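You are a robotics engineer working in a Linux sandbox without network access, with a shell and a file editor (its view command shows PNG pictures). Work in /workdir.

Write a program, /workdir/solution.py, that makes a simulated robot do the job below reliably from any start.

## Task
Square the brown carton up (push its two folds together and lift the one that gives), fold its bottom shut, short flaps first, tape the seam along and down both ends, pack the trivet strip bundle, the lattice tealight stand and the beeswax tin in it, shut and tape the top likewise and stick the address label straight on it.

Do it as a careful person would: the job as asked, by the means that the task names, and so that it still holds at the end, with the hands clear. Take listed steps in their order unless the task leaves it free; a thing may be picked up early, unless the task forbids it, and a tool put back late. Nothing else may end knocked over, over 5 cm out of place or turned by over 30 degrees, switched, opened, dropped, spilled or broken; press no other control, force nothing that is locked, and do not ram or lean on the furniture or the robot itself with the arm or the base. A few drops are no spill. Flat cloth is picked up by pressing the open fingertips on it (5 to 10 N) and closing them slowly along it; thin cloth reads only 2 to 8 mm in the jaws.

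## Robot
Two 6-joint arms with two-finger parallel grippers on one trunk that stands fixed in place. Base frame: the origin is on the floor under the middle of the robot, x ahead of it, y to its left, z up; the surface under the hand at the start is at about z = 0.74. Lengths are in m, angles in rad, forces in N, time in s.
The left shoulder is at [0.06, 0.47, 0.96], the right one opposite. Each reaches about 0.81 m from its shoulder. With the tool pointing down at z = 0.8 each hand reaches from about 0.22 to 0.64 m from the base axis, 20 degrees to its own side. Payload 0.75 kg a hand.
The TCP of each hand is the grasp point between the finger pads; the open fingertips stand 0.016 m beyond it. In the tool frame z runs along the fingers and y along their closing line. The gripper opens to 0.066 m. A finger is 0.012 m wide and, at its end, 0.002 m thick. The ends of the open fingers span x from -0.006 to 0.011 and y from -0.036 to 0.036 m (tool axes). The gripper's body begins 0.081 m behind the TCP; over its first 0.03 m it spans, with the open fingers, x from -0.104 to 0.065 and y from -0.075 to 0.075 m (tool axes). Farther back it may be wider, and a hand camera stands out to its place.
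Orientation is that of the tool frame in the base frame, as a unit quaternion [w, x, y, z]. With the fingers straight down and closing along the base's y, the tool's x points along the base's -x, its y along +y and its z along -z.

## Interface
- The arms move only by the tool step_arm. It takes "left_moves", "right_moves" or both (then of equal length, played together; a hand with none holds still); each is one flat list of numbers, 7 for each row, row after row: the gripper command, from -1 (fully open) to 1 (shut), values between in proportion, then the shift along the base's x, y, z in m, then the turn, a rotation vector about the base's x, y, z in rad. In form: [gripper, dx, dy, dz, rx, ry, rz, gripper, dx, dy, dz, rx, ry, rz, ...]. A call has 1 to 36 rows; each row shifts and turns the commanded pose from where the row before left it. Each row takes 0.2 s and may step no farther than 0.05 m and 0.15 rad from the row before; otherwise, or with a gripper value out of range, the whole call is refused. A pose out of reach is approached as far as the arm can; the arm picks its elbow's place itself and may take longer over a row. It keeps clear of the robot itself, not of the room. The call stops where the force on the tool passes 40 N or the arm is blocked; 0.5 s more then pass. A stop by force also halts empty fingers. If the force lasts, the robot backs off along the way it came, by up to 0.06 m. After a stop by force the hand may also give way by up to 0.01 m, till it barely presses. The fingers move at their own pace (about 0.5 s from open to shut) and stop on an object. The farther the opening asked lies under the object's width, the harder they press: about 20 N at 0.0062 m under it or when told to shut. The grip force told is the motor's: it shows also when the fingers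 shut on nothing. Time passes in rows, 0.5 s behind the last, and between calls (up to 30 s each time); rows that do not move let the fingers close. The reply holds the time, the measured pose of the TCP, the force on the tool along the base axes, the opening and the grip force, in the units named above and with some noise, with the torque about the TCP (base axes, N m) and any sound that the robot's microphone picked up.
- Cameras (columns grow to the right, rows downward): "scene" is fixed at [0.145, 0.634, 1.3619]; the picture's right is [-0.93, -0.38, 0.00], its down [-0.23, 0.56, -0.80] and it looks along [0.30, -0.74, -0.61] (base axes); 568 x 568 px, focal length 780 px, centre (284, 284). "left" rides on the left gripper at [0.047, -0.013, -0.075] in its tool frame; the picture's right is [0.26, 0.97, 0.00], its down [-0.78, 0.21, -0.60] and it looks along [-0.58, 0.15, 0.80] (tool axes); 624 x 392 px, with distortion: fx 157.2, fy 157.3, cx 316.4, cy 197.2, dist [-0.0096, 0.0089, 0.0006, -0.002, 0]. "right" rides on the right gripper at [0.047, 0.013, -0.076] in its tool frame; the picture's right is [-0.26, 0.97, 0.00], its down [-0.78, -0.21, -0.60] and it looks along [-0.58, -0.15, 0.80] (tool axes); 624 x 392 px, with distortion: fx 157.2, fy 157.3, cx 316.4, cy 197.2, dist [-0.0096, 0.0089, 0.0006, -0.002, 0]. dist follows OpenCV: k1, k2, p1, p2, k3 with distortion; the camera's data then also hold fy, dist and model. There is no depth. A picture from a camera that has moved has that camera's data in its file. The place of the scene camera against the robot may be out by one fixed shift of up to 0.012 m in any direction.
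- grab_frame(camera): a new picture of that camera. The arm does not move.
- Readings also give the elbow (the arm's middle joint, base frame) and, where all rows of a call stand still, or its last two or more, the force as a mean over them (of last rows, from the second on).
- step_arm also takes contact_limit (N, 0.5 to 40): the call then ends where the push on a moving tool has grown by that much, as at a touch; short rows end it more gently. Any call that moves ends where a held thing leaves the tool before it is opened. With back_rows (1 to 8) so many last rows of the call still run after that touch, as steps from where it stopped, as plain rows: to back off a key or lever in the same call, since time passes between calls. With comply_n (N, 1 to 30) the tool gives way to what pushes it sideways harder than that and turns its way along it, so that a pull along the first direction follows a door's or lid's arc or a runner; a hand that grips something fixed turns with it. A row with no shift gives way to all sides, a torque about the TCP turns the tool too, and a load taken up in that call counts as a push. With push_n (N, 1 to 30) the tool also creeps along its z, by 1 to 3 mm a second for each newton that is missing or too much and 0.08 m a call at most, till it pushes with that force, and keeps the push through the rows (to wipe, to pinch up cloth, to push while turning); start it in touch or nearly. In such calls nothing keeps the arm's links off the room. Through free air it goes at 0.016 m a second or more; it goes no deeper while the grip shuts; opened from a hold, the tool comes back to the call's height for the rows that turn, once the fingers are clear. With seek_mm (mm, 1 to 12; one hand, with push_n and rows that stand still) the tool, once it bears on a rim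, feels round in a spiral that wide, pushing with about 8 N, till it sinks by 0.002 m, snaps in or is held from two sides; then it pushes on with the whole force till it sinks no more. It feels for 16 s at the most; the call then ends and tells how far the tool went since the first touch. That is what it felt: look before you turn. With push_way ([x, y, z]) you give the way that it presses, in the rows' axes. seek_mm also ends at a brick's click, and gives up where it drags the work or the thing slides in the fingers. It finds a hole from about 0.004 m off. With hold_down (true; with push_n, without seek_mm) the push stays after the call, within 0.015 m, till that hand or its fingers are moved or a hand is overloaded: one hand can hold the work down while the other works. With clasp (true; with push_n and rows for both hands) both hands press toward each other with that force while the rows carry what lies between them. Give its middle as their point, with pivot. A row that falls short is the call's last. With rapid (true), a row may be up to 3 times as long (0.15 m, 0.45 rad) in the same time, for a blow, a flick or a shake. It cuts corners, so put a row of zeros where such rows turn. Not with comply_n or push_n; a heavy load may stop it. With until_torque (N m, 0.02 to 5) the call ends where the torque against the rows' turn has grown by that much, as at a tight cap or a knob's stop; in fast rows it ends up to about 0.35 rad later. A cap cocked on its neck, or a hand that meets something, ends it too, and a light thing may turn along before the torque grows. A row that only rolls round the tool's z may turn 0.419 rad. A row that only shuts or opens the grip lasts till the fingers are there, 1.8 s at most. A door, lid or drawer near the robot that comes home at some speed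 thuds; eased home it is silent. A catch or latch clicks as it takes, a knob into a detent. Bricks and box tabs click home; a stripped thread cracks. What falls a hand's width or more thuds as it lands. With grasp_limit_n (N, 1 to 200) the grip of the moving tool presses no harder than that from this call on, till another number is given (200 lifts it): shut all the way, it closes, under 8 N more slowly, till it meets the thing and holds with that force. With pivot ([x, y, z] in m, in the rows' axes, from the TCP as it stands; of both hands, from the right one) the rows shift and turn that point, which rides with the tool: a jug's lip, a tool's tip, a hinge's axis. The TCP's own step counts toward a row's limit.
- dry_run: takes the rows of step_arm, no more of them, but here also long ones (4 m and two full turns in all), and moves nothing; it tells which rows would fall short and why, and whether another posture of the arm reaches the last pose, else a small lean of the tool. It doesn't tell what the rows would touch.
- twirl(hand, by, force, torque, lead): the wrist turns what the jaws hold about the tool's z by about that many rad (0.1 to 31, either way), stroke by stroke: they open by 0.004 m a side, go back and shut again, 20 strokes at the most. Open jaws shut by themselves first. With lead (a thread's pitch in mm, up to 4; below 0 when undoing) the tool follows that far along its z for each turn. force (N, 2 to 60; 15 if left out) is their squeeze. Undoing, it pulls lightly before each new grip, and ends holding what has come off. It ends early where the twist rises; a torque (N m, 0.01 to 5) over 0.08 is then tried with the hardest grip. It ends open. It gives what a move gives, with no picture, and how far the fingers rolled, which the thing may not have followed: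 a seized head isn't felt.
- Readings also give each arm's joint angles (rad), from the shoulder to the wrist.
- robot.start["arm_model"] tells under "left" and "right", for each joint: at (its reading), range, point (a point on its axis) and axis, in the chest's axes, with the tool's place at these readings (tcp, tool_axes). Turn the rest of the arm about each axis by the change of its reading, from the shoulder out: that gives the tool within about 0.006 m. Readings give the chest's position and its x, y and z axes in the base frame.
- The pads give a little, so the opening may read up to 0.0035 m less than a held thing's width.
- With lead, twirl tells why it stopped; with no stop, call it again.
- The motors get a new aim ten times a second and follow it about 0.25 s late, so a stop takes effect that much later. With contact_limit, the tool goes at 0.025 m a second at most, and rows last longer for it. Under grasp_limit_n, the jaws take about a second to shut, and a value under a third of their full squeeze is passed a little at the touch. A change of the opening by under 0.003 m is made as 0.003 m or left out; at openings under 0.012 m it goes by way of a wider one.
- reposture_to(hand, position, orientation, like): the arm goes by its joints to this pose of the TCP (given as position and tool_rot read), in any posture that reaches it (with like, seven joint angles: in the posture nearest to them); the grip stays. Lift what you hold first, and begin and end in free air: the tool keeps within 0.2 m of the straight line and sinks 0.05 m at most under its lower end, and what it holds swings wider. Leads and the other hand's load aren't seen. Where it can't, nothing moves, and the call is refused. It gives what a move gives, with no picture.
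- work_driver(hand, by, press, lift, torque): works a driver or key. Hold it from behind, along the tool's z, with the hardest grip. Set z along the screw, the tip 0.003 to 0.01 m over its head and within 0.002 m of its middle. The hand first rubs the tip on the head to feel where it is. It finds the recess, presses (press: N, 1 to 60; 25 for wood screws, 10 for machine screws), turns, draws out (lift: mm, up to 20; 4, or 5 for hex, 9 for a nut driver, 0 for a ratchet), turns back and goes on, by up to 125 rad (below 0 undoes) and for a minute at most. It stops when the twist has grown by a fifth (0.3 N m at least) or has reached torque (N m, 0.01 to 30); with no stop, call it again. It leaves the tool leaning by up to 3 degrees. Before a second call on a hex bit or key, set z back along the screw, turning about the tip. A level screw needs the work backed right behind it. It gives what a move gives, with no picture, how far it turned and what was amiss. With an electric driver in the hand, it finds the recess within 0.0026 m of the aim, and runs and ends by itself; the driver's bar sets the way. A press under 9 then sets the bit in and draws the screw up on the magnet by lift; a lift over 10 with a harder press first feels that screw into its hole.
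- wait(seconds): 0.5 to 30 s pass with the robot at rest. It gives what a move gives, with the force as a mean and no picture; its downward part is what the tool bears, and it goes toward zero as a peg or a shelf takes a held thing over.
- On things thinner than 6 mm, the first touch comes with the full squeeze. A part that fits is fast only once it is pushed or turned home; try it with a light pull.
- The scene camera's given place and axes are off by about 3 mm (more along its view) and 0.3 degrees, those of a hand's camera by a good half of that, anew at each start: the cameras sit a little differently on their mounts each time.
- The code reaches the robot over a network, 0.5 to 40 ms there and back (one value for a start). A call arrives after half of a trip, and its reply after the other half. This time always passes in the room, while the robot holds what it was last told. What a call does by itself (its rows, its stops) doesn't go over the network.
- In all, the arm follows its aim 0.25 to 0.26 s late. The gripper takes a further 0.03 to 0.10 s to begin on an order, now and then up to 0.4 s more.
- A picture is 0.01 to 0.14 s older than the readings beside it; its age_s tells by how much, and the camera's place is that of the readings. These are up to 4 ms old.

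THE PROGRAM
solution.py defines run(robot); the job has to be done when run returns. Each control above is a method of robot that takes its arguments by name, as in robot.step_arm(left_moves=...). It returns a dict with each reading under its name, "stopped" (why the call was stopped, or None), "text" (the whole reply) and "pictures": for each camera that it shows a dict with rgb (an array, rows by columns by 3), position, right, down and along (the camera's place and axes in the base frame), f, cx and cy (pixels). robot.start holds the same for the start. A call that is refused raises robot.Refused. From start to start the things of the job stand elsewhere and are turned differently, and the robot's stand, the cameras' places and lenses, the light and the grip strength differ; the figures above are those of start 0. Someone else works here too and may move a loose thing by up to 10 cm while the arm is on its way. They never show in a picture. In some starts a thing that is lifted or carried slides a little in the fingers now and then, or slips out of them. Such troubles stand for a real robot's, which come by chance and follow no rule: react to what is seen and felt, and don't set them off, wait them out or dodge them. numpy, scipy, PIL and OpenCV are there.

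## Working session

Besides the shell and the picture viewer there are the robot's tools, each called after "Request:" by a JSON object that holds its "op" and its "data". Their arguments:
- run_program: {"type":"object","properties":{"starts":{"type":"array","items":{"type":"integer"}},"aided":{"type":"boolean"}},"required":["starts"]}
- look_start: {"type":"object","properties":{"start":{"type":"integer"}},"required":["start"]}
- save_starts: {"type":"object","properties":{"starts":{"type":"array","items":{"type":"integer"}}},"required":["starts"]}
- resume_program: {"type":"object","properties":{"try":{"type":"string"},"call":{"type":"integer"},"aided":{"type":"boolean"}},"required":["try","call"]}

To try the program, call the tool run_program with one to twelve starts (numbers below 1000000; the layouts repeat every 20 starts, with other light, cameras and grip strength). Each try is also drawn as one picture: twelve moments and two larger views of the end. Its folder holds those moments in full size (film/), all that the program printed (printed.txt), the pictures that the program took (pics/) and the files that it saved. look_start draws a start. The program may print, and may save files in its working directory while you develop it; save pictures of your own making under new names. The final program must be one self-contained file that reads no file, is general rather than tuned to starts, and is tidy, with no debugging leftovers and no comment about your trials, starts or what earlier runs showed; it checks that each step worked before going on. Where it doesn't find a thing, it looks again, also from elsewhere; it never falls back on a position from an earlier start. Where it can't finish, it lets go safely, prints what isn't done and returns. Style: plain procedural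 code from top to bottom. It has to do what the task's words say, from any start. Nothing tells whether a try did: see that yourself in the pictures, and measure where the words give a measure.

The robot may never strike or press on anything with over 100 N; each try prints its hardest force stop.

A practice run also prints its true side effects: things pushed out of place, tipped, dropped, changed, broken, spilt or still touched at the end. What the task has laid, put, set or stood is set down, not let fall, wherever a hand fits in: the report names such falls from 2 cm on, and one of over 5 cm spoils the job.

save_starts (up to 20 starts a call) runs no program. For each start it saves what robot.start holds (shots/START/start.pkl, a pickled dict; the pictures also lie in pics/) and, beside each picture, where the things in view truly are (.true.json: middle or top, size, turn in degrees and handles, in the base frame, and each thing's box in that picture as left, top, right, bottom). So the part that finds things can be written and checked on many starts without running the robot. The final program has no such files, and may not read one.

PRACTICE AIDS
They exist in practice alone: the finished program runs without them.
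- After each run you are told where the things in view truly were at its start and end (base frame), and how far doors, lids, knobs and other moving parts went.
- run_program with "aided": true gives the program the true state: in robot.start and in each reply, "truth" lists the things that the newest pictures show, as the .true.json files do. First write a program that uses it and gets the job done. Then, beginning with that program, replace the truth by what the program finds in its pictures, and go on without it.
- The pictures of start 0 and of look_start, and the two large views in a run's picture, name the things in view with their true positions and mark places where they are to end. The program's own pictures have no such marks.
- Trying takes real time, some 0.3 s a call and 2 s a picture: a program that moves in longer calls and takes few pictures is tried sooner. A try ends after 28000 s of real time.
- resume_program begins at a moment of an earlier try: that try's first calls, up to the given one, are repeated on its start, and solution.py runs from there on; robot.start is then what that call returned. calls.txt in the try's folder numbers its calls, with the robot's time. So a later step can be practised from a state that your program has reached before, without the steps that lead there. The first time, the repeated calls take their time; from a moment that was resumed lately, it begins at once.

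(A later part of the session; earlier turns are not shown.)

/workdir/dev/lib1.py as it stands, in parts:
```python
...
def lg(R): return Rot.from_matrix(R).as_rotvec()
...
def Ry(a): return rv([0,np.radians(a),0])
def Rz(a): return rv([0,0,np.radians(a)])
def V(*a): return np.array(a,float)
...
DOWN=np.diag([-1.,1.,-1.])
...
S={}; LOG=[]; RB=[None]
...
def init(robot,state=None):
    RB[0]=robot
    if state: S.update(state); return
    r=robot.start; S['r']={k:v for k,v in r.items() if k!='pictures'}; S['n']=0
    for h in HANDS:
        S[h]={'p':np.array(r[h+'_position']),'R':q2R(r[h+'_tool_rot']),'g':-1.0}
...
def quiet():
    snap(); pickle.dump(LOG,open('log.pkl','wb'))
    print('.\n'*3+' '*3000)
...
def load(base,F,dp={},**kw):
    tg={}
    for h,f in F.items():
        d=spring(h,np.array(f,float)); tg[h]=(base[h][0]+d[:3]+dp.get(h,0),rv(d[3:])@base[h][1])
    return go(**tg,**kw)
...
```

View /tmp/a.png

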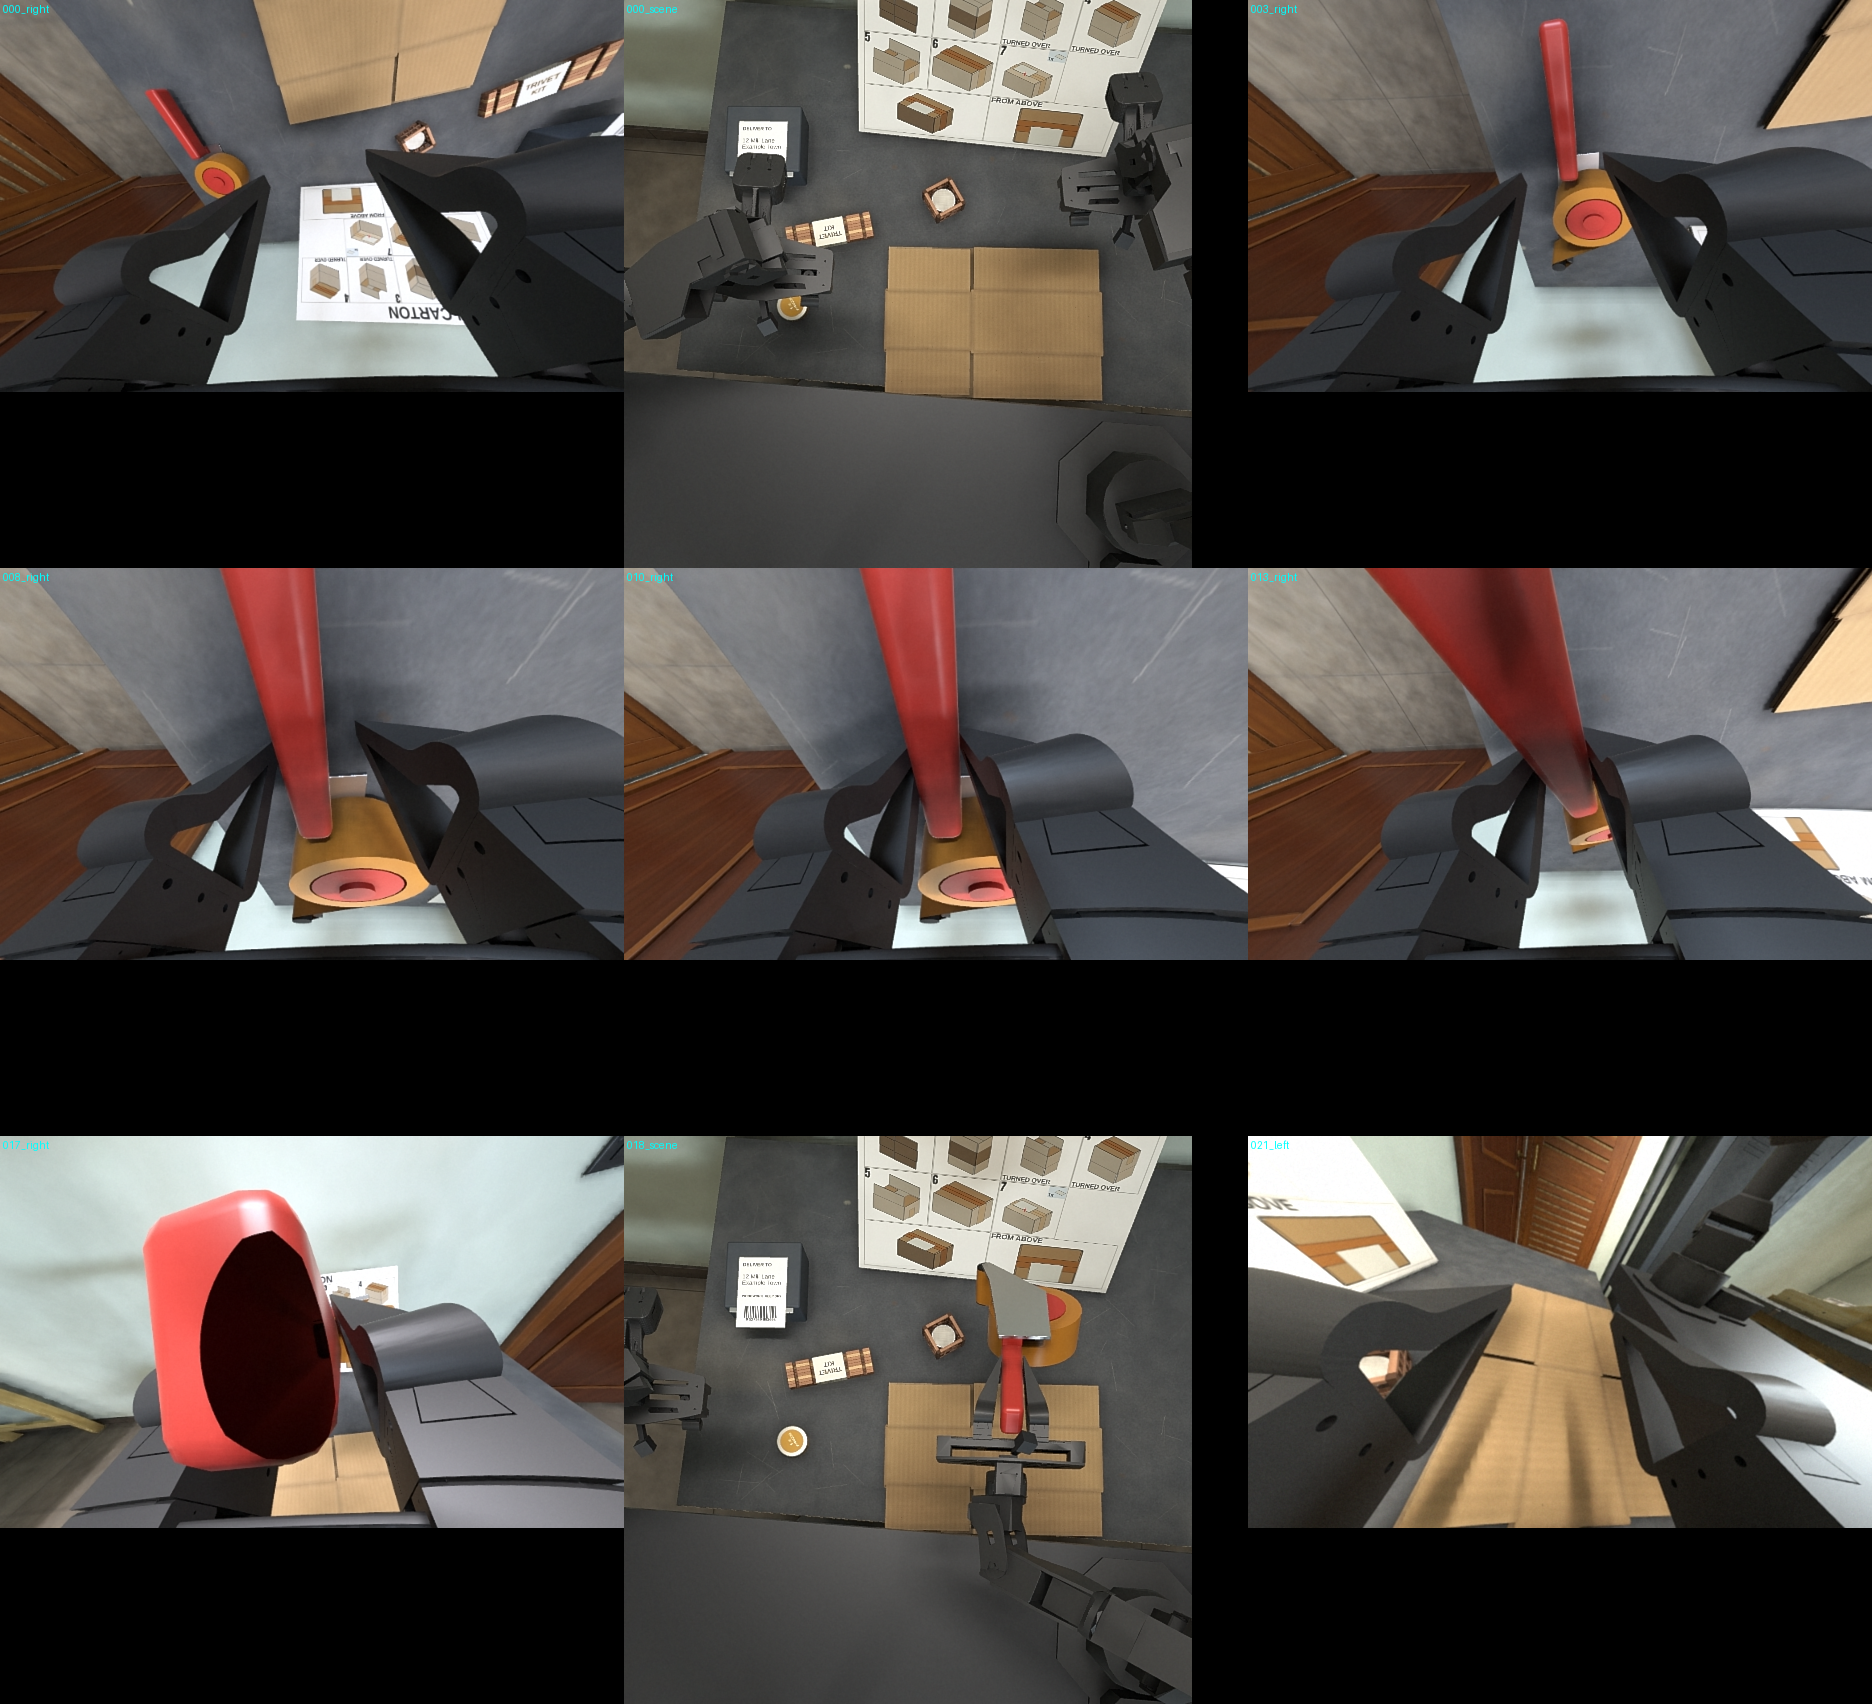

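```bash
cd /workdir; cat dev/lib1.py; ls runs
```

```text
import numpy as np, cv2, pickle, os
from scipy.spatial.transform import Rotation as Rot
np.set_printoptions(precision=4, suppress=True, linewidth=170)
HANDS=('left','right')
def q2R(q): return Rot.from_quat([q[1],q[2],q[3],q[0]]).as_matrix()
def R2q(R):
    x,y,z,w=Rot.from_matrix(R).as_quat(); return [float(w),float(x),float(y),float(z)]
def rv(v): return cv2.Rodrigues(np.asarray(v,float))[0]
def lg(R): return Rot.from_matrix(R).as_rotvec()
def Rx(a): return rv([np.radians(a),0,0])
def Ry(a): return rv([0,np.radians(a),0])
def Rz(a): return rv([0,0,np.radians(a)])
def V(*a): return np.array(a,float)
def unit(v): return np.asarray(v,float)/np.linalg.norm(v)
def frame(z,x):
    z=unit(z); y=unit(np.cross(z,x)); return np.column_stack([np.cross(y,z),y,z])
DOWN=np.diag([-1.,1.,-1.])
SH={'left':V(.06,.47,.96),'right':V(.06,-.47,.96)}
SG={'left':V(-1,1,1,-1,1,-1),'right':V(1,1,1,1,1,1)}
LO=V(-3.054,-1.815,0.035,-3.054,-1.8326,-3.054); HI=V(3.054,1.2217,3.1066,3.054,2.199,3.054)
def chain(h,q):
    R=np.eye(3); p=SH[h].copy(); P=[];A=[]
    for a,ax,off in zip(q,(2,1,1,2,1,2),((0,0,0),(.0595,0,.3),(0,0,.2),(0,0,.1),(0,0,.1),(0,0,.1))):
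        P.append(p);A.append(R[:,ax]); R=R@rv(np.eye(3)[ax]*a); p=p+R@off
    return p,R,np.array(P),np.array(A)
def fk(h,q): return chain(h,q)[:2]
def jac(h,q):
    p,R,P,A=chain(h,q); return np.vstack([np.cross(A,p-P).T,A.T])
def ik(h,p,R,near):
    w=p-0.2*R[:,2]-SH[h]; q1=np.arctan2(w[1],w[0]); r=np.hypot(w[0],w[1]); d=np.hypot(r,w[2])
    l1=np.hypot(.0595,.3); b=np.arctan2(.0595,.3); c=(d*d-l1*l1-.09)/(.6*l1)
    if abs(c)>1: return None
    e=np.arccos(c); q2=np.arctan2(r,w[2])-np.arctan2(.3*np.sin(e),l1+.3*np.cos(e))-b; q3=e+b
    M=(rv([0,0,q1])@rv([0,q2+q3,0])).T@R
    best=None
    for s in (1,-1):
        q=V(q1,q2,q3,np.arctan2(s*M[1,2],s*M[0,2]),s*np.arccos(np.clip(M[2,2],-1,1)),np.arctan2(s*M[2,1],-s*M[2,0]))
        q=near+(q-near+np.pi)%(2*np.pi)-np.pi
        if best is None or np.abs(q-near).sum()<np.abs(best-near).sum(): best=q
    return best
S={}; LOG=[]; RB=[None]
def joints(h): return np.array(S['r'][h+'_joint angles'])[[0,1,3,4,5,6]]*SG[h]
def init(robot,state=None):
    RB[0]=robot
    if state: S.update(state); return
    r=robot.start; S['r']={k:v for k,v in r.items() if k!='pictures'}; S['n']=0
    for h in HANDS:
        S[h]={'p':np.array(r[h+'_position']),'R':q2R(r[h+'_tool_rot']),'g':-1.0}
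def meas(h):
    r=S['r']; return np.array(r[h+'_position']),q2R(r[h+'_tool_rot'])
def snap():
    with open('states.pkl','ab') as f: pickle.dump(S,f)
def restore(robot,run,n):
    import glob
    with open(glob.glob(f'/workdir/runs/{run:03d}_*')[0]+'/states.pkl','rb') as f:
        while True:
            try: s=pickle.load(f)
            except EOFError: break
            if s['n']==n: got=s
    init(robot,got)
def call(name,**kw):
    snap(); S['n']+=1
    r=getattr(RB[0],name)(**kw)
    if 'left_position' in r: S['r']={k:v for k,v in r.items() if k not in('pictures','truth')}
    return r
def mark(name):
    pickle.dump(S,open(f'state_{name}.pkl','wb')); pickle.dump(LOG,open('log.pkl','wb')); print('MARK',name,'call',S['n'])
def play(paths,**kw):
    """paths: hand -> list of (p,R,g), one for each row"""
    n=max(len(v) for v in paths.values())
    paths={h:list(v)+[v[-1]]*(n-len(v)) for h,v in paths.items()}
    for i in range(0,n,36):
        args={}; seq={}
        for h,v in paths.items():
            seq[h]=[(S[h]['p'],S[h]['R'],S[h]['g'])]+v[i:i+36]
            args[h+'_moves']=[float(x) for a,b in zip(seq[h],seq[h][1:]) for x in (b[2],*(b[0]-a[0]),*lg(b[1]@a[1].T))]
        r=call('step_arm',**args,**kw)
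        for h,v in seq.items():
            e=v[-1]
            if r['stopped']:
                import re
                m=re.search(r'row (\d+)',r['stopped']); k=int(m.group(1)) if m else len(v)-1
                a,b=v[max(k-2,0)],v[k]; d=b[0]-a[0]; t=np.clip((meas(h)[0]-a[0])@d/max(d@d,1e-12),0,1)
                e=(a[0]+t*d,rv(t*lg(b[1]@a[1].T))@a[1],b[2])
                if 'now the measured one' in r['text']: e=(*meas(h),b[2])
                print('   STOP',S['n'],r['text'].split('\n')[-1][11:90]) if h==list(seq)[0] else 0
            S[h].update(p=np.array(e[0]),R=e[1],g=e[2])
        for l in r['text'].split('\n'):
            if 'out of reach' in l: print('   SHORT',S['n'],l[:12],l[55:200])
        LOG.append((S['r'],{h:dict(S[h]) for h in HANDS}))
        if r['stopped']: break
    return r
def go(left=None,right=None,step=0.03,turn=0.1,still=0,**kw):
    d={}; n=1
    for h,t in zip(HANDS,(left,right)):
        if t is None: continue
        t=list(t)+[None]*3
        p=S[h]['p'] if t[0] is None else np.array(t[0],float); R=S[h]['R'] if t[1] is None else t[1]; g=S[h]['g'] if t[2] is None else t[2]
        d[h]=(p-S[h]['p'],lg(R@S[h]['R'].T),g)
        n=max(n,int(np.ceil(np.linalg.norm(d[h][0])/step)),int(np.ceil(np.linalg.norm(d[h][1])/turn)))
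    return play({h:[(S[h]['p']+dp*min(i/n,1),rv(dr*min(i/n,1))@S[h]['R'],g) for i in range(1,n+1+still)] for h,(dp,dr,g) in d.items()},**kw)
def pic(cam='scene'):
    r=call('grab_frame',camera=cam); S['truth']=r.get('truth'); return r['pictures'][cam]
def tr(tag='',cams=('scene',)):
    T={}
    for c in cams:
        pic(c); T.update({t['name']:t for t in S['truth']})
    c=T.get('brown carton',{})
    print(tag,'n=%d t=%.0f'%(S['n'],S['r']['time_s']),c.get('centre'),c.get('yaw'),c.get('tilt'),' '.join('%s=%d'%(''.join(w[0] for w in n.split()[2:4]),t['now']) for n,t in sorted(T.items()) if 'now' in t))
    return T
def sh(*hs,tag=''):
    for h in hs or HANDS:
        r=S['r']; p,R=meas(h)
        print('  ',tag,h[0],p.round(3),'e',((p-S[h]['p'])*1000).round(0),np.degrees(lg(R@S[h]['R'].T)).round(0),'F',np.round(r[h+'_force']),'gap',r[h+'_finger_gap'],'q',joints(h).round(1))
def tip(p,R): return np.array(p)-0.016*R[:,2]
KP=V(80,160,160,50,80,20)
def press(h,p,R,F,at=None):
    """commanded pose that holds the tool at p,R while it pushes with F"""
    q=ik(h,p,R,joints(h)); F=np.array(F,float); M=np.zeros(3) if at is None else np.cross(at-p,F)
    return fk(h,q+jac(h,q).T@np.r_[F,M]/KP)
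def quiet():
    snap(); pickle.dump(LOG,open('log.pkl','wb'))
    print('.\n'*3+' '*3000)
def settle(tg,tol=0.001,n=4,mask=(1,1,1)):
    """tg: hand -> wanted measured position"""
    for i in range(n):
        e={h:(np.array(p)-meas(h)[0])*mask for h,p in tg.items()}
        if max(np.abs(v).max() for v in e.values())<tol: break
        go(**{h:(S[h]['p']+v,) for h,v in e.items()},step=0.01)
def touch(h,d,limit=5):
    go(**{h:(S[h]['p']+d,)},contact_limit=limit,step=0.004); return meas(h)[0]
def spring(h,F):
    """shift and turn of the command that adds the push F"""
    q=joints(h); J=jac(h,q); return J@(J.T@np.r_[F,0,0,0]/KP)
def load(base,F,dp={},**kw):
    tg={}
    for h,f in F.items():
        d=spring(h,np.array(f,float)); tg[h]=(base[h][0]+d[:3]+dp.get(h,0),rv(d[3:])@base[h][1])
    return go(**tg,**kw)
def cmd(): return {h:(S[h]['p'].copy(),S[h]['R'].copy()) for h in HANDS}
def jpath(h,q0,q1,g,step=0.03,turn=0.1):
    n=1
    while True:
        P=[fk(h,q0+(q1-q0)*i/n) for i in range(n+1)]
        k=max(max(np.linalg.norm(a[0]-b[0])/step,np.linalg.norm(lg(a[1]@b[1].T))/turn) for a,b in zip(P,P[1:]))
        if k<=1: return [(p,R,g) for p,R in P[1:]]
        n=int(n*k)+1
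def jgo(left=None,right=None,step=0.03,turn=0.1,like={}):
    paths={}
    for h,t in zip(HANDS,(left,right)):
        if t is None: continue
        q0=ik(h,S[h]['p'],S[h]['R'],joints(h)); q1=ik(h,np.array(t[0]),t[1],like.get(h,q0)); print('   jgo',h,q0.round(1),q1.round(1))
        paths[h]=jpath(h,q0,q1,t[2] if len(t)>2 else S[h]['g'],step,turn)
    return play(paths)
def lookat(h,target,campos,up):
    """tool pose that puts the hand camera at campos with the target in the upper middle of the picture"""
    d=unit(np.array(target)-campos); R=frame(d,up)@Ry(8); return np.array(campos)-R@V(0.047,-0.013 if h=='left' else 0.013,-0.075),R
002_start0
003_start9
004_start9
005_start9
006_start9
007_start8
008_start8
009_start8
010_start8
011_start8
```

```bash
cd /workdir; cat solution.py; cat dev/top.py; cat dev/mont.py; cat dev/p
```

```text
import sys; sys.path.insert(0,'/workdir/dev')
from lib1 import *
def run(robot):
    init(robot); Z=V(0,0,1)
    Y=Rz(3); G=V(0.403,-0.666,0.769)+Y@V(0.025,0,0); R=Y@DOWN
    go(right=(G+0.1*Z,R,-0.6),left=(V(0.3,0.15,1.0),DOWN)); settle({'right':G+0.1*Z},n=1); pic('right')
    go(right=(G-0.002*Z,),step=0.02); settle({'right':G-0.005*Z},n=2); sh('right'); pic('right')
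    go(right=(None,None,1),still=3); sh('right'); print(S['r']['right_grip_force']); T=tr('grip',('right',)); print(T.get('red tape gun'))
    go(right=(S['right']['p']+0.1*Z,),step=0.01,still=3); sh('right'); T=tr('lift',('right',)); print(T.get('red tape gun'),S['r'].get('right_mean force'),S['r']['right_moment'])
    go(right=(V(0.3,-0.45,1.0),))
    RU=frame(V(1,0,0),Z)
    jgo(right=(V(0.36,-0.25,1.1),RU)); sh('right'); T=tr('up',('right','scene')); print(T.get('red tape gun'))
    p,R=meas('right'); N=p+R@V(-0.205,0,0)
    for d in (V(0,0.14,0.03),V(0.1,0.1,0.0),V(-0.08,0.12,0.02)):
        pp,RR=lookat('left',N,N+d,Z); jgo(left=(pp,RR,-1)); pic('left')
    quiet()
import numpy as np, cv2, pickle, sys, json
def proj(c,P):
    d=P-np.array(c['position']); z=d@np.array(c['along']); x=d@np.array(c['right'])/z; y=d@np.array(c['down'])/z
    if 'dist' in c:
        k1,k2,p1,p2,k3=c['dist']; r2=x*x+y*y; k=1+k1*r2+k2*r2*r2+k3*r2**3
        x,y=x*k+2*p1*x*y+p2*(r2+2*x*x),y*k+p1*(r2+2*y*y)+2*p2*x*y
    u=c['cx']+c['f']*x; v=c['cy']+c.get('fy',c['f'])*y
    return np.where(z>0,u,-1),np.where(z>0,v,-1)
def top(c,z=0.74,xr=(0.05,0.85),yr=(-0.8,0.4),res=0.0025,grid=0.1):
    xs=np.arange(xr[1],xr[0],-res); ys=np.arange(yr[1],yr[0],-res)
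    P=np.stack([*np.meshgrid(xs,ys,indexing='ij'),np.full((len(xs),len(ys)),z)],-1)
    u,v=proj(c,P); im=cv2.remap(c['rgb'],u.astype('f4'),v.astype('f4'),cv2.INTER_CUBIC)
    if grid:
      for x in np.arange(np.ceil(xr[0]/grid)*grid,xr[1],grid):
        for y in np.arange(np.ceil(yr[0]/grid)*grid,yr[1],grid):
            cv2.circle(im,(int(round((yr[1]-y)/res)),int(round((xr[1]-x)/res))),1,(0,255,0) if abs(y)>1e-6 and abs(x-0.4)>1e-6 else (255,255,0),-1)
    return im
def load(f):
    c=json.load(open(f[:-4]+'.json')); c['rgb']=cv2.imread(f)[...,::-1].copy(); return c
if __name__=='__main__':
    ims=[]
    for s in range(20):
        d=pickle.load(open(f'shots/{s}/start.pkl','rb')); im=top(d['pictures']['scene']); cv2.putText(im,str(s),(5,25),0,0.9,(0,255,255),2); ims.append(im)
    W=np.vstack([np.hstack(ims[i:i+4]) for i in range(0,20,4)])
    cv2.imwrite('/tmp/a.png',W[...,::-1])
import sys
from PIL import Image, ImageDraw
import os
# usage: mont.py out cols scale files...
out,cols,sc=sys.argv[1],int(sys.argv[2]),float(sys.argv[3]); fs=sys.argv[4:]
ims=[Image.open(f).convert('RGB') for f in fs]
w=int(max(i.width for i in ims)*sc);h=int(max(i.height for i in ims)*sc)
W=Image.new('RGB',(w*min(cols,len(ims)),h*((len(ims)+cols-1)//cols)))
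for k,(i,f) in enumerate(zip(ims,fs)):
    i=i.resize((int(i.width*sc),int(i.height*sc)),Image.LANCZOS)
    ImageDraw.Draw(i).text((3,3),os.path.basename(f)[:-4],fill=(0,255,255))
    W.paste(i,(w*(k%cols),h*(k//cols)))
W.save(out)
#!/bin/bash
# print the last run's printed.txt
d=$(ls -d /workdir/runs/* | tail -1); echo $d; grep -v '^[ .]*$' $d/printed.txt | cut -c1-${1:-200}
```

View /workdir/start0/pics/000_scene.png

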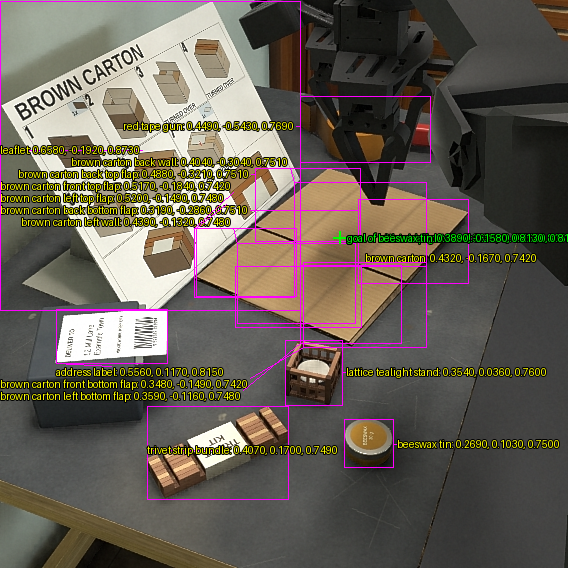

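```bash
cd /workdir; ls runs/011_start8 runs/011_start8/pics; cat shots/8/pics/*scene.true.json | python3 -c "
import json,sys
d=json.load(sys.stdin)
for t in (d if isinstance(d,list) else d.get('things',d)): print(t)"; ls shots/8 shots/8/pics
```

```text
runs/011_start8:
calls.txt
film
film.png
pics
printed.txt
solution.py
states.pkl

runs/011_start8/pics:
000_left.json
000_left.png
000_right.json
000_right.png
000_scene.json
000_scene.png
003_right.json
003_right.png
008_right.json
008_right.png
010_right.json
010_right.png
013_right.json
013_right.png
017_right.json
017_right.png
018_scene.json
018_scene.png
021_left.json
021_left.png
{'name': 'brown carton', 'centre': [0.298, -0.205, 0.742], 'size': [0.21, 0.101, 0.004], 'yaw': -87.0, 'tilt': 0, 'foot_top_z': [0.74, 0.743]}
{'name': 'trivet strip bundle', 'centre': [0.428, 0.003, 0.749], 'size': [0.14, 0.042, 0.019], 'yaw': 106.0, 'tilt': 0, 'foot_top_z': [0.74, 0.759], 'box': [161, 212, 250, 248]}
{'name': 'brown carton inside', 'top': [0.253, -0.208, 0.813], 'size': [0.198, 0.128], 'yaw': -87.0}
{'name': 'lattice tealight stand', 'centre': [0.494, -0.18, 0.76], 'size': [0.052, 0.052, 0.04], 'yaw': 123.0, 'tilt': 0, 'foot_top_z': [0.74, 0.78], 'box': [298, 176, 342, 224]}
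{'name': 'beeswax tin', 'centre': [0.302, 0.051, 0.75], 'size': [0.05, 0.05, 0.02], 'yaw': -141.0, 'tilt': 0, 'foot_top_z': [0.74, 0.76], 'box': [153, 296, 185, 321]}
{'name': 'address label', 'centre': [0.527, 0.112, 0.815], 'size': [0.076, 0.114, 0.0], 'yaw': -86.0, 'tilt': 0, 'foot_top_z': [0.814, 0.816], 'box': [114, 121, 164, 184]}
{'name': 'brown carton back top flap', 'centre': [0.392, -0.34, 0.751], 'handles': [[0.419, -0.338, 0.751]], 'moves': 'turns', 'axis': [-0.06, 1.0, 0.0], 'pivot': [0.357, -0.342, 0.751], 'now': 0.0, 'shut_open': [90.0, 0.0], 'box': [350, 247, 475, 292]}
{'name': 'brown carton back wall', 'centre': [0.306, -0.345, 0.751], 'moves': 'turns', 'axis': [-1.0, -0.06, 0.0], 'pivot': [0.312, -0.449, 0.749], 'now': 178.0, 'shut_open': [90.0, 0.0], 'box': [347, 289, 480, 356]}
{'name': 'brown carton front top flap', 'centre': [0.384, -0.2, 0.742], 'handles': [[0.411, -0.198, 0.742]], 'moves': 'turns', 'axis': [0.06, -1.0, 0.0], 'pivot': [0.348, -0.202, 0.742], 'now': 0.0, 'shut_open': [90.0, 0.0], 'box': [265, 247, 350, 291]}
{'name': 'brown carton back bottom flap', 'centre': [0.22, -0.35, 0.751], 'handles': [[0.195, -0.385, 0.751]], 'moves': 'turns', 'axis': [0.06, -1.0, 0.0], 'pivot': [0.255, -0.348, 0.751], 'now': 0.0, 'shut_open': [90.0, 0.0], 'box': [349, 353, 478, 401]}
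{'name': 'brown carton left wall', 'centre': [0.296, -0.17, 0.748], 'moves': 'turns', 'axis': [-1.0, -0.06, 0.0], 'pivot': [0.3, -0.24, 0.749], 'now': 2.0, 'shut_open': [90.0, 0.0], 'box': [260, 290, 348, 351]}
{'name': 'brown carton left top flap', 'centre': [0.378, -0.165, 0.748], 'handles': [[0.405, -0.164, 0.748]], 'moves': 'turns', 'axis': [-0.06, 1.0, -0.03], 'pivot': [0.343, -0.167, 0.748], 'now': 0.0, 'shut_open': [90.0, 0.0], 'box': [264, 248, 346, 292]}
{'name': 'brown carton left bottom flap', 'centre': [0.214, -0.175, 0.748], 'handles': [[0.188, -0.199, 0.749]], 'moves': 'turns', 'axis': [0.06, -1.0, 0.03], 'pivot': [0.249, -0.173, 0.748], 'now': 0.0, 'shut_open': [90.0, 0.0], 'box': [261, 348, 346, 395]}
{'name': 'leaflet', 'centre': [0.699, -0.241, 0.873], 'size': [0.42, 0.193, 0.265], 'yaw': -92.0, 'tilt': 0, 'foot_top_z': [0.74, 1.005], 'box': [234, 0, 543, 157]}
{'name': 'brown carton front bottom flap', 'centre': [0.212, -0.21, 0.742], 'handles': [[0.183, -0.178, 0.742]], 'moves': 'turns', 'axis': [-0.06, 1.0, 0.0], 'pivot': [0.247, -0.208, 0.742], 'now': 0.0, 'shut_open': [90.0, 0.0], 'box': [292, 353, 349, 398]}
{'name': 'label feeder', 'centre': [0.553, 0.114, 0.777], 'size': [0.12, 0.118, 0.075], 'yaw': -86.0, 'tilt': 0, 'foot_top_z': [0.74, 0.815], 'box': [100, 106, 185, 186]}
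shots/8:
pics
start.pkl

shots/8/pics:
000_left.json
000_left.png
000_left.true.json
000_right.json
000_right.png
000_right.true.json
000_scene.json
000_scene.png
000_scene.true.json
```

```bash
cd /workdir; python3 dev/mont.py /tmp/a.png 2 1.3 runs/011_start8/pics/003_right.png runs/011_start8/pics/008_right.png runs/011_start8/pics/013_right.png runs/011_start8/pics/021_left.png; cat runs/011_start8/printed.txt | cut -c1-400 | head -30
```

```text
    r [ 0.426 -0.662  0.76 ] e [-4.  6.  1.] [ 1. -0. -0.] F [-6.  4.  2.] gap 0.053 q [-0.5  0.6  1.8  0.   0.8 -0.6]
    r [ 0.426 -0.664  0.761] e [-4.  4.  2.] [ 1. -0. -0.] F [-6.  3.  2.] gap 0.0237 q [-0.5  0.6  1.8  0.   0.8 -0.6]
32.8
grip n=9 t=9 [0.298, -0.205, 0.742] -87.0 0 bb=0 bt=0 bw=178 lb=0 lt=0 lw=2
{'name': 'red tape gun', 'centre': [0.495, -0.641, 0.769], 'size': [0.307, 0.125, 0.058], 'yaw': 3.0, 'tilt': 0, 'foot_top_z': [0.74, 0.798], 'handles': [[0.402, -0.664, 0.769]]}
    r [ 0.421 -0.663  0.845] e [ -9.   5. -14.] [ 2.  2. -0.] F [ 0. -0. -8.] gap 0.0216 q [-0.5  0.4  1.8  0.   1.  -0.6]
lift n=11 t=12 [0.298, -0.205, 0.742] -87.0 0 bb=0 bt=0 bw=178 lb=0 lt=0 lw=2 rt=0 rw=2
{'name': 'red tape gun', 'centre': [0.484, -0.63, 0.822], 'size': [0.307, 0.125, 0.058], 'yaw': 12.0, 'tilt': 24, 'foot_top_z': [0.728, 0.916], 'handles': [[0.405, -0.665, 0.861]]} [0.17, -0.21, -7.99] [-0.14, 0.05, -0.02]
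   jgo right [ 0.1 -0.4  2.1  0.   1.4  0. ] [ 1.1 -0.2  2.4 -1.8  1.2 -0.9]
    r [ 0.362 -0.254  1.097] e [ 2. -4. -3.] [ 1.  3. -1.] F [-0.  0. -1.] gap 0.0218 q [ 1.1 -0.2  2.4 -1.8  1.2 -1. ]
up n=15 t=22 [0.298, -0.205, 0.742] -87.0 0 bb=0 bt=0 bw=178 fb=0 ft=0 lb=0 lt=0 lw=2
{'name': 'red tape gun', 'centre': [0.412, -0.265, 1.045], 'size': [0.307, 0.125, 0.058], 'yaw': -5.0, 'tilt': 137, 'foot_top_z': [0.914, 1.176], 'handles': [[0.343, -0.242, 1.105]]}
   jgo left [-0.9  0.2  1.6  0.   1.4 -0.9] [-1.   1.   1.2 -2.3  0.8 -0.7]
Traceback (most recent call last):
  File "solution.py", line 15, in run
    pp,RR=lookat('left',N,N+d,Z); jgo(left=(pp,RR,-1)); pic('left')
                                  ~~~^^^^^^^^^^^^^^^^^
  File "/workdir/dev/lib1.py", line 152, in jgo
    q0=ik(h,S[h]['p'],S[h]['R'],joints(h)); q1=ik(h,np.array(t[0]),t[1],like.get(h,q0)); print('   jgo',h,q0.round(1),q1.round(1))
                                                                                                                      ^^^^^^^^
AttributeError: 'NoneType' object has no attribute 'round'
```

View /tmp/a.png

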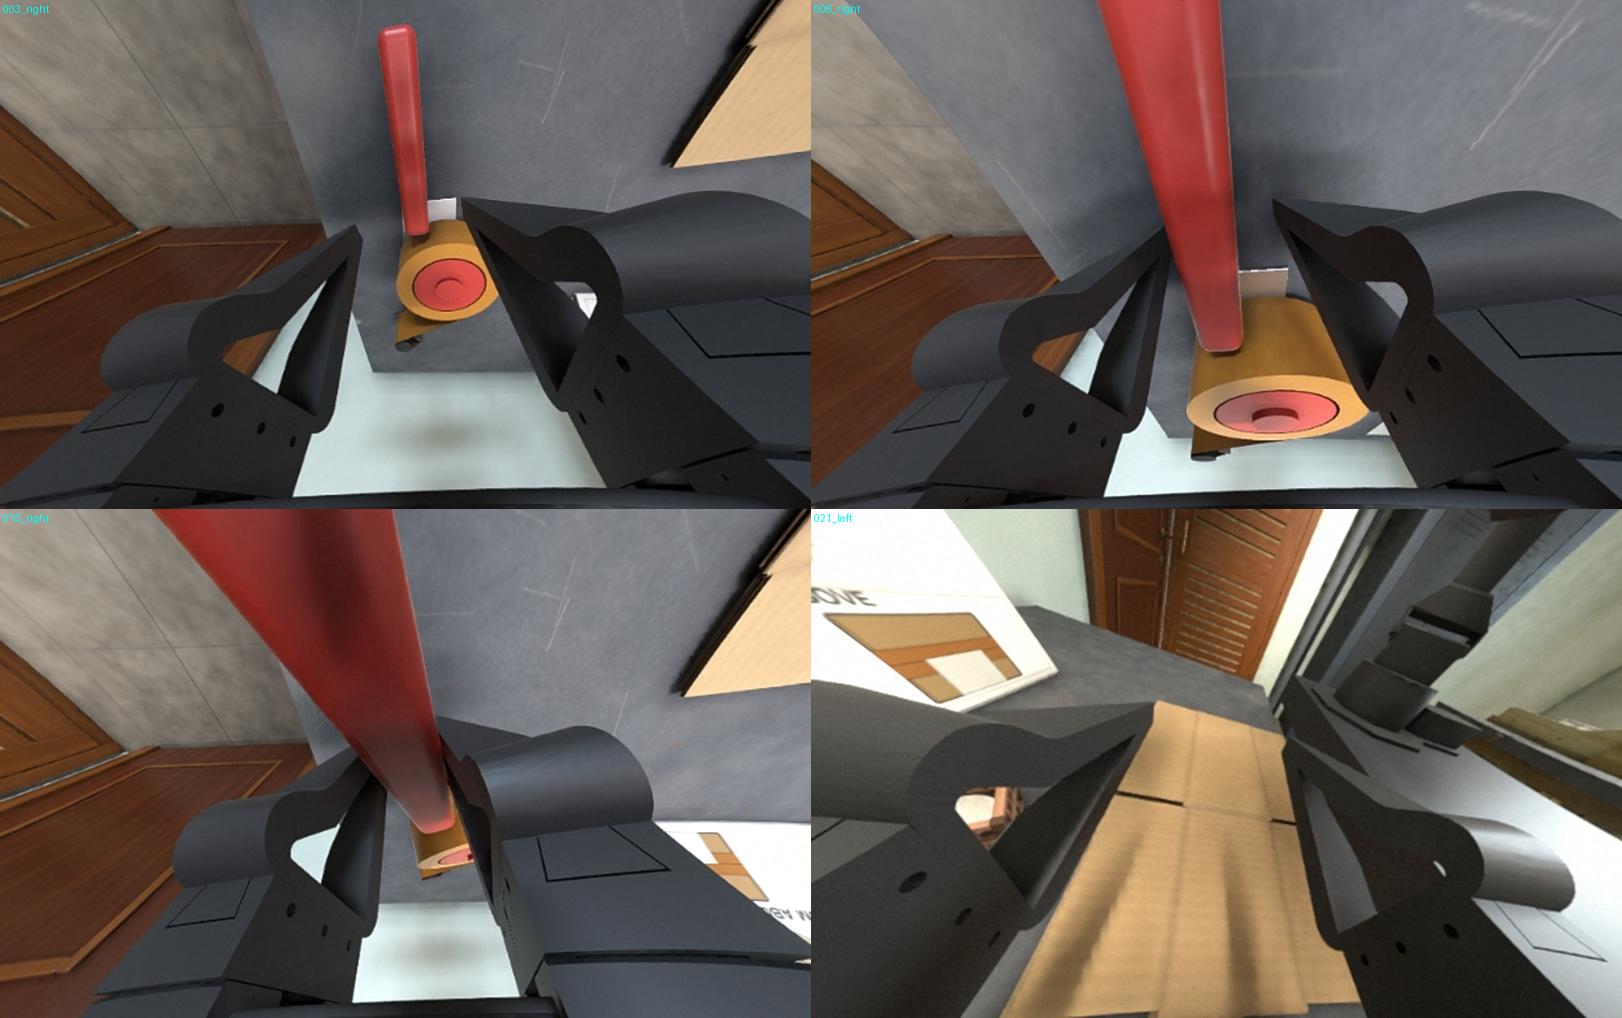

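```bash
cd /workdir; cat > dev/truth.py <<'E'
import json,glob
def T(s):
    o={}
    for c in ('left','right','scene'):
        d=json.load(open(f'/workdir/shots/{s}/pics/000_{c}.true.json'))
        for t in (d if isinstance(d,list) else d.get('things',d)): o[t['name']]=t
    return o
E
python3 -c "
import sys; sys.path.insert(0,'dev')
from truth import T
for s in range(20):
    g=T(s).get('red tape gun'); print(s,g and (g['centre'],g['yaw'],g['handles'],g['size']))
"
cat > solution.py <<'E'
import sys; sys.path.insert(0,'/workdir/dev')
from lib1 import *
def dry(robot,h,poses):
    p,R=S[h]['p'],S[h]['R']; rows=[]
    for pp,RR in poses:
        rows+=[-1,*(pp-p),*lg(RR@R.T)]; p,R=pp,RR
    return robot.dry_run(**{h+'_moves':[float(x) for x in rows]})
def run(robot):
    init(robot); Z=V(0,0,1)
    first=True
    for x,y in ((0.34,-0.54),(0.37,-0.54),(0.40,-0.54),(0.34,-0.62),(0.37,-0.62),(0.34,-0.7),(0.37,-0.7),(0.43,-0.7)):
        o=[]
        for t in (25,35,45,55):
            R=Rz(7)@Ry(-(90-t))@DOWN; G=V(x,y,0.765)
            r=dry(robot,'right',[(G+0.15*Z,R),(G,R)])
            if first: print({k:v for k,v in r.items()}); first=False
            o.append(r['text'].replace('\n',' ')[-150:])
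        print(x,y); [print('    ',a) for a in o]
    quiet()
E
```

```text
0 ([0.449, -0.543, 0.769], 7.0, [[0.358, -0.571, 0.769]], [0.307, 0.125, 0.058])
1 None
2 None
3 None
4 None
5 None
6 None
7 None
8 None
9 None
10 None
11 ([0.442, -0.574, 0.769], 7.0, [[0.351, -0.603, 0.769]], [0.307, 0.125, 0.058])
12 None
13 None
14 None
15 None
16 None
17 None
18 None
19 None
```

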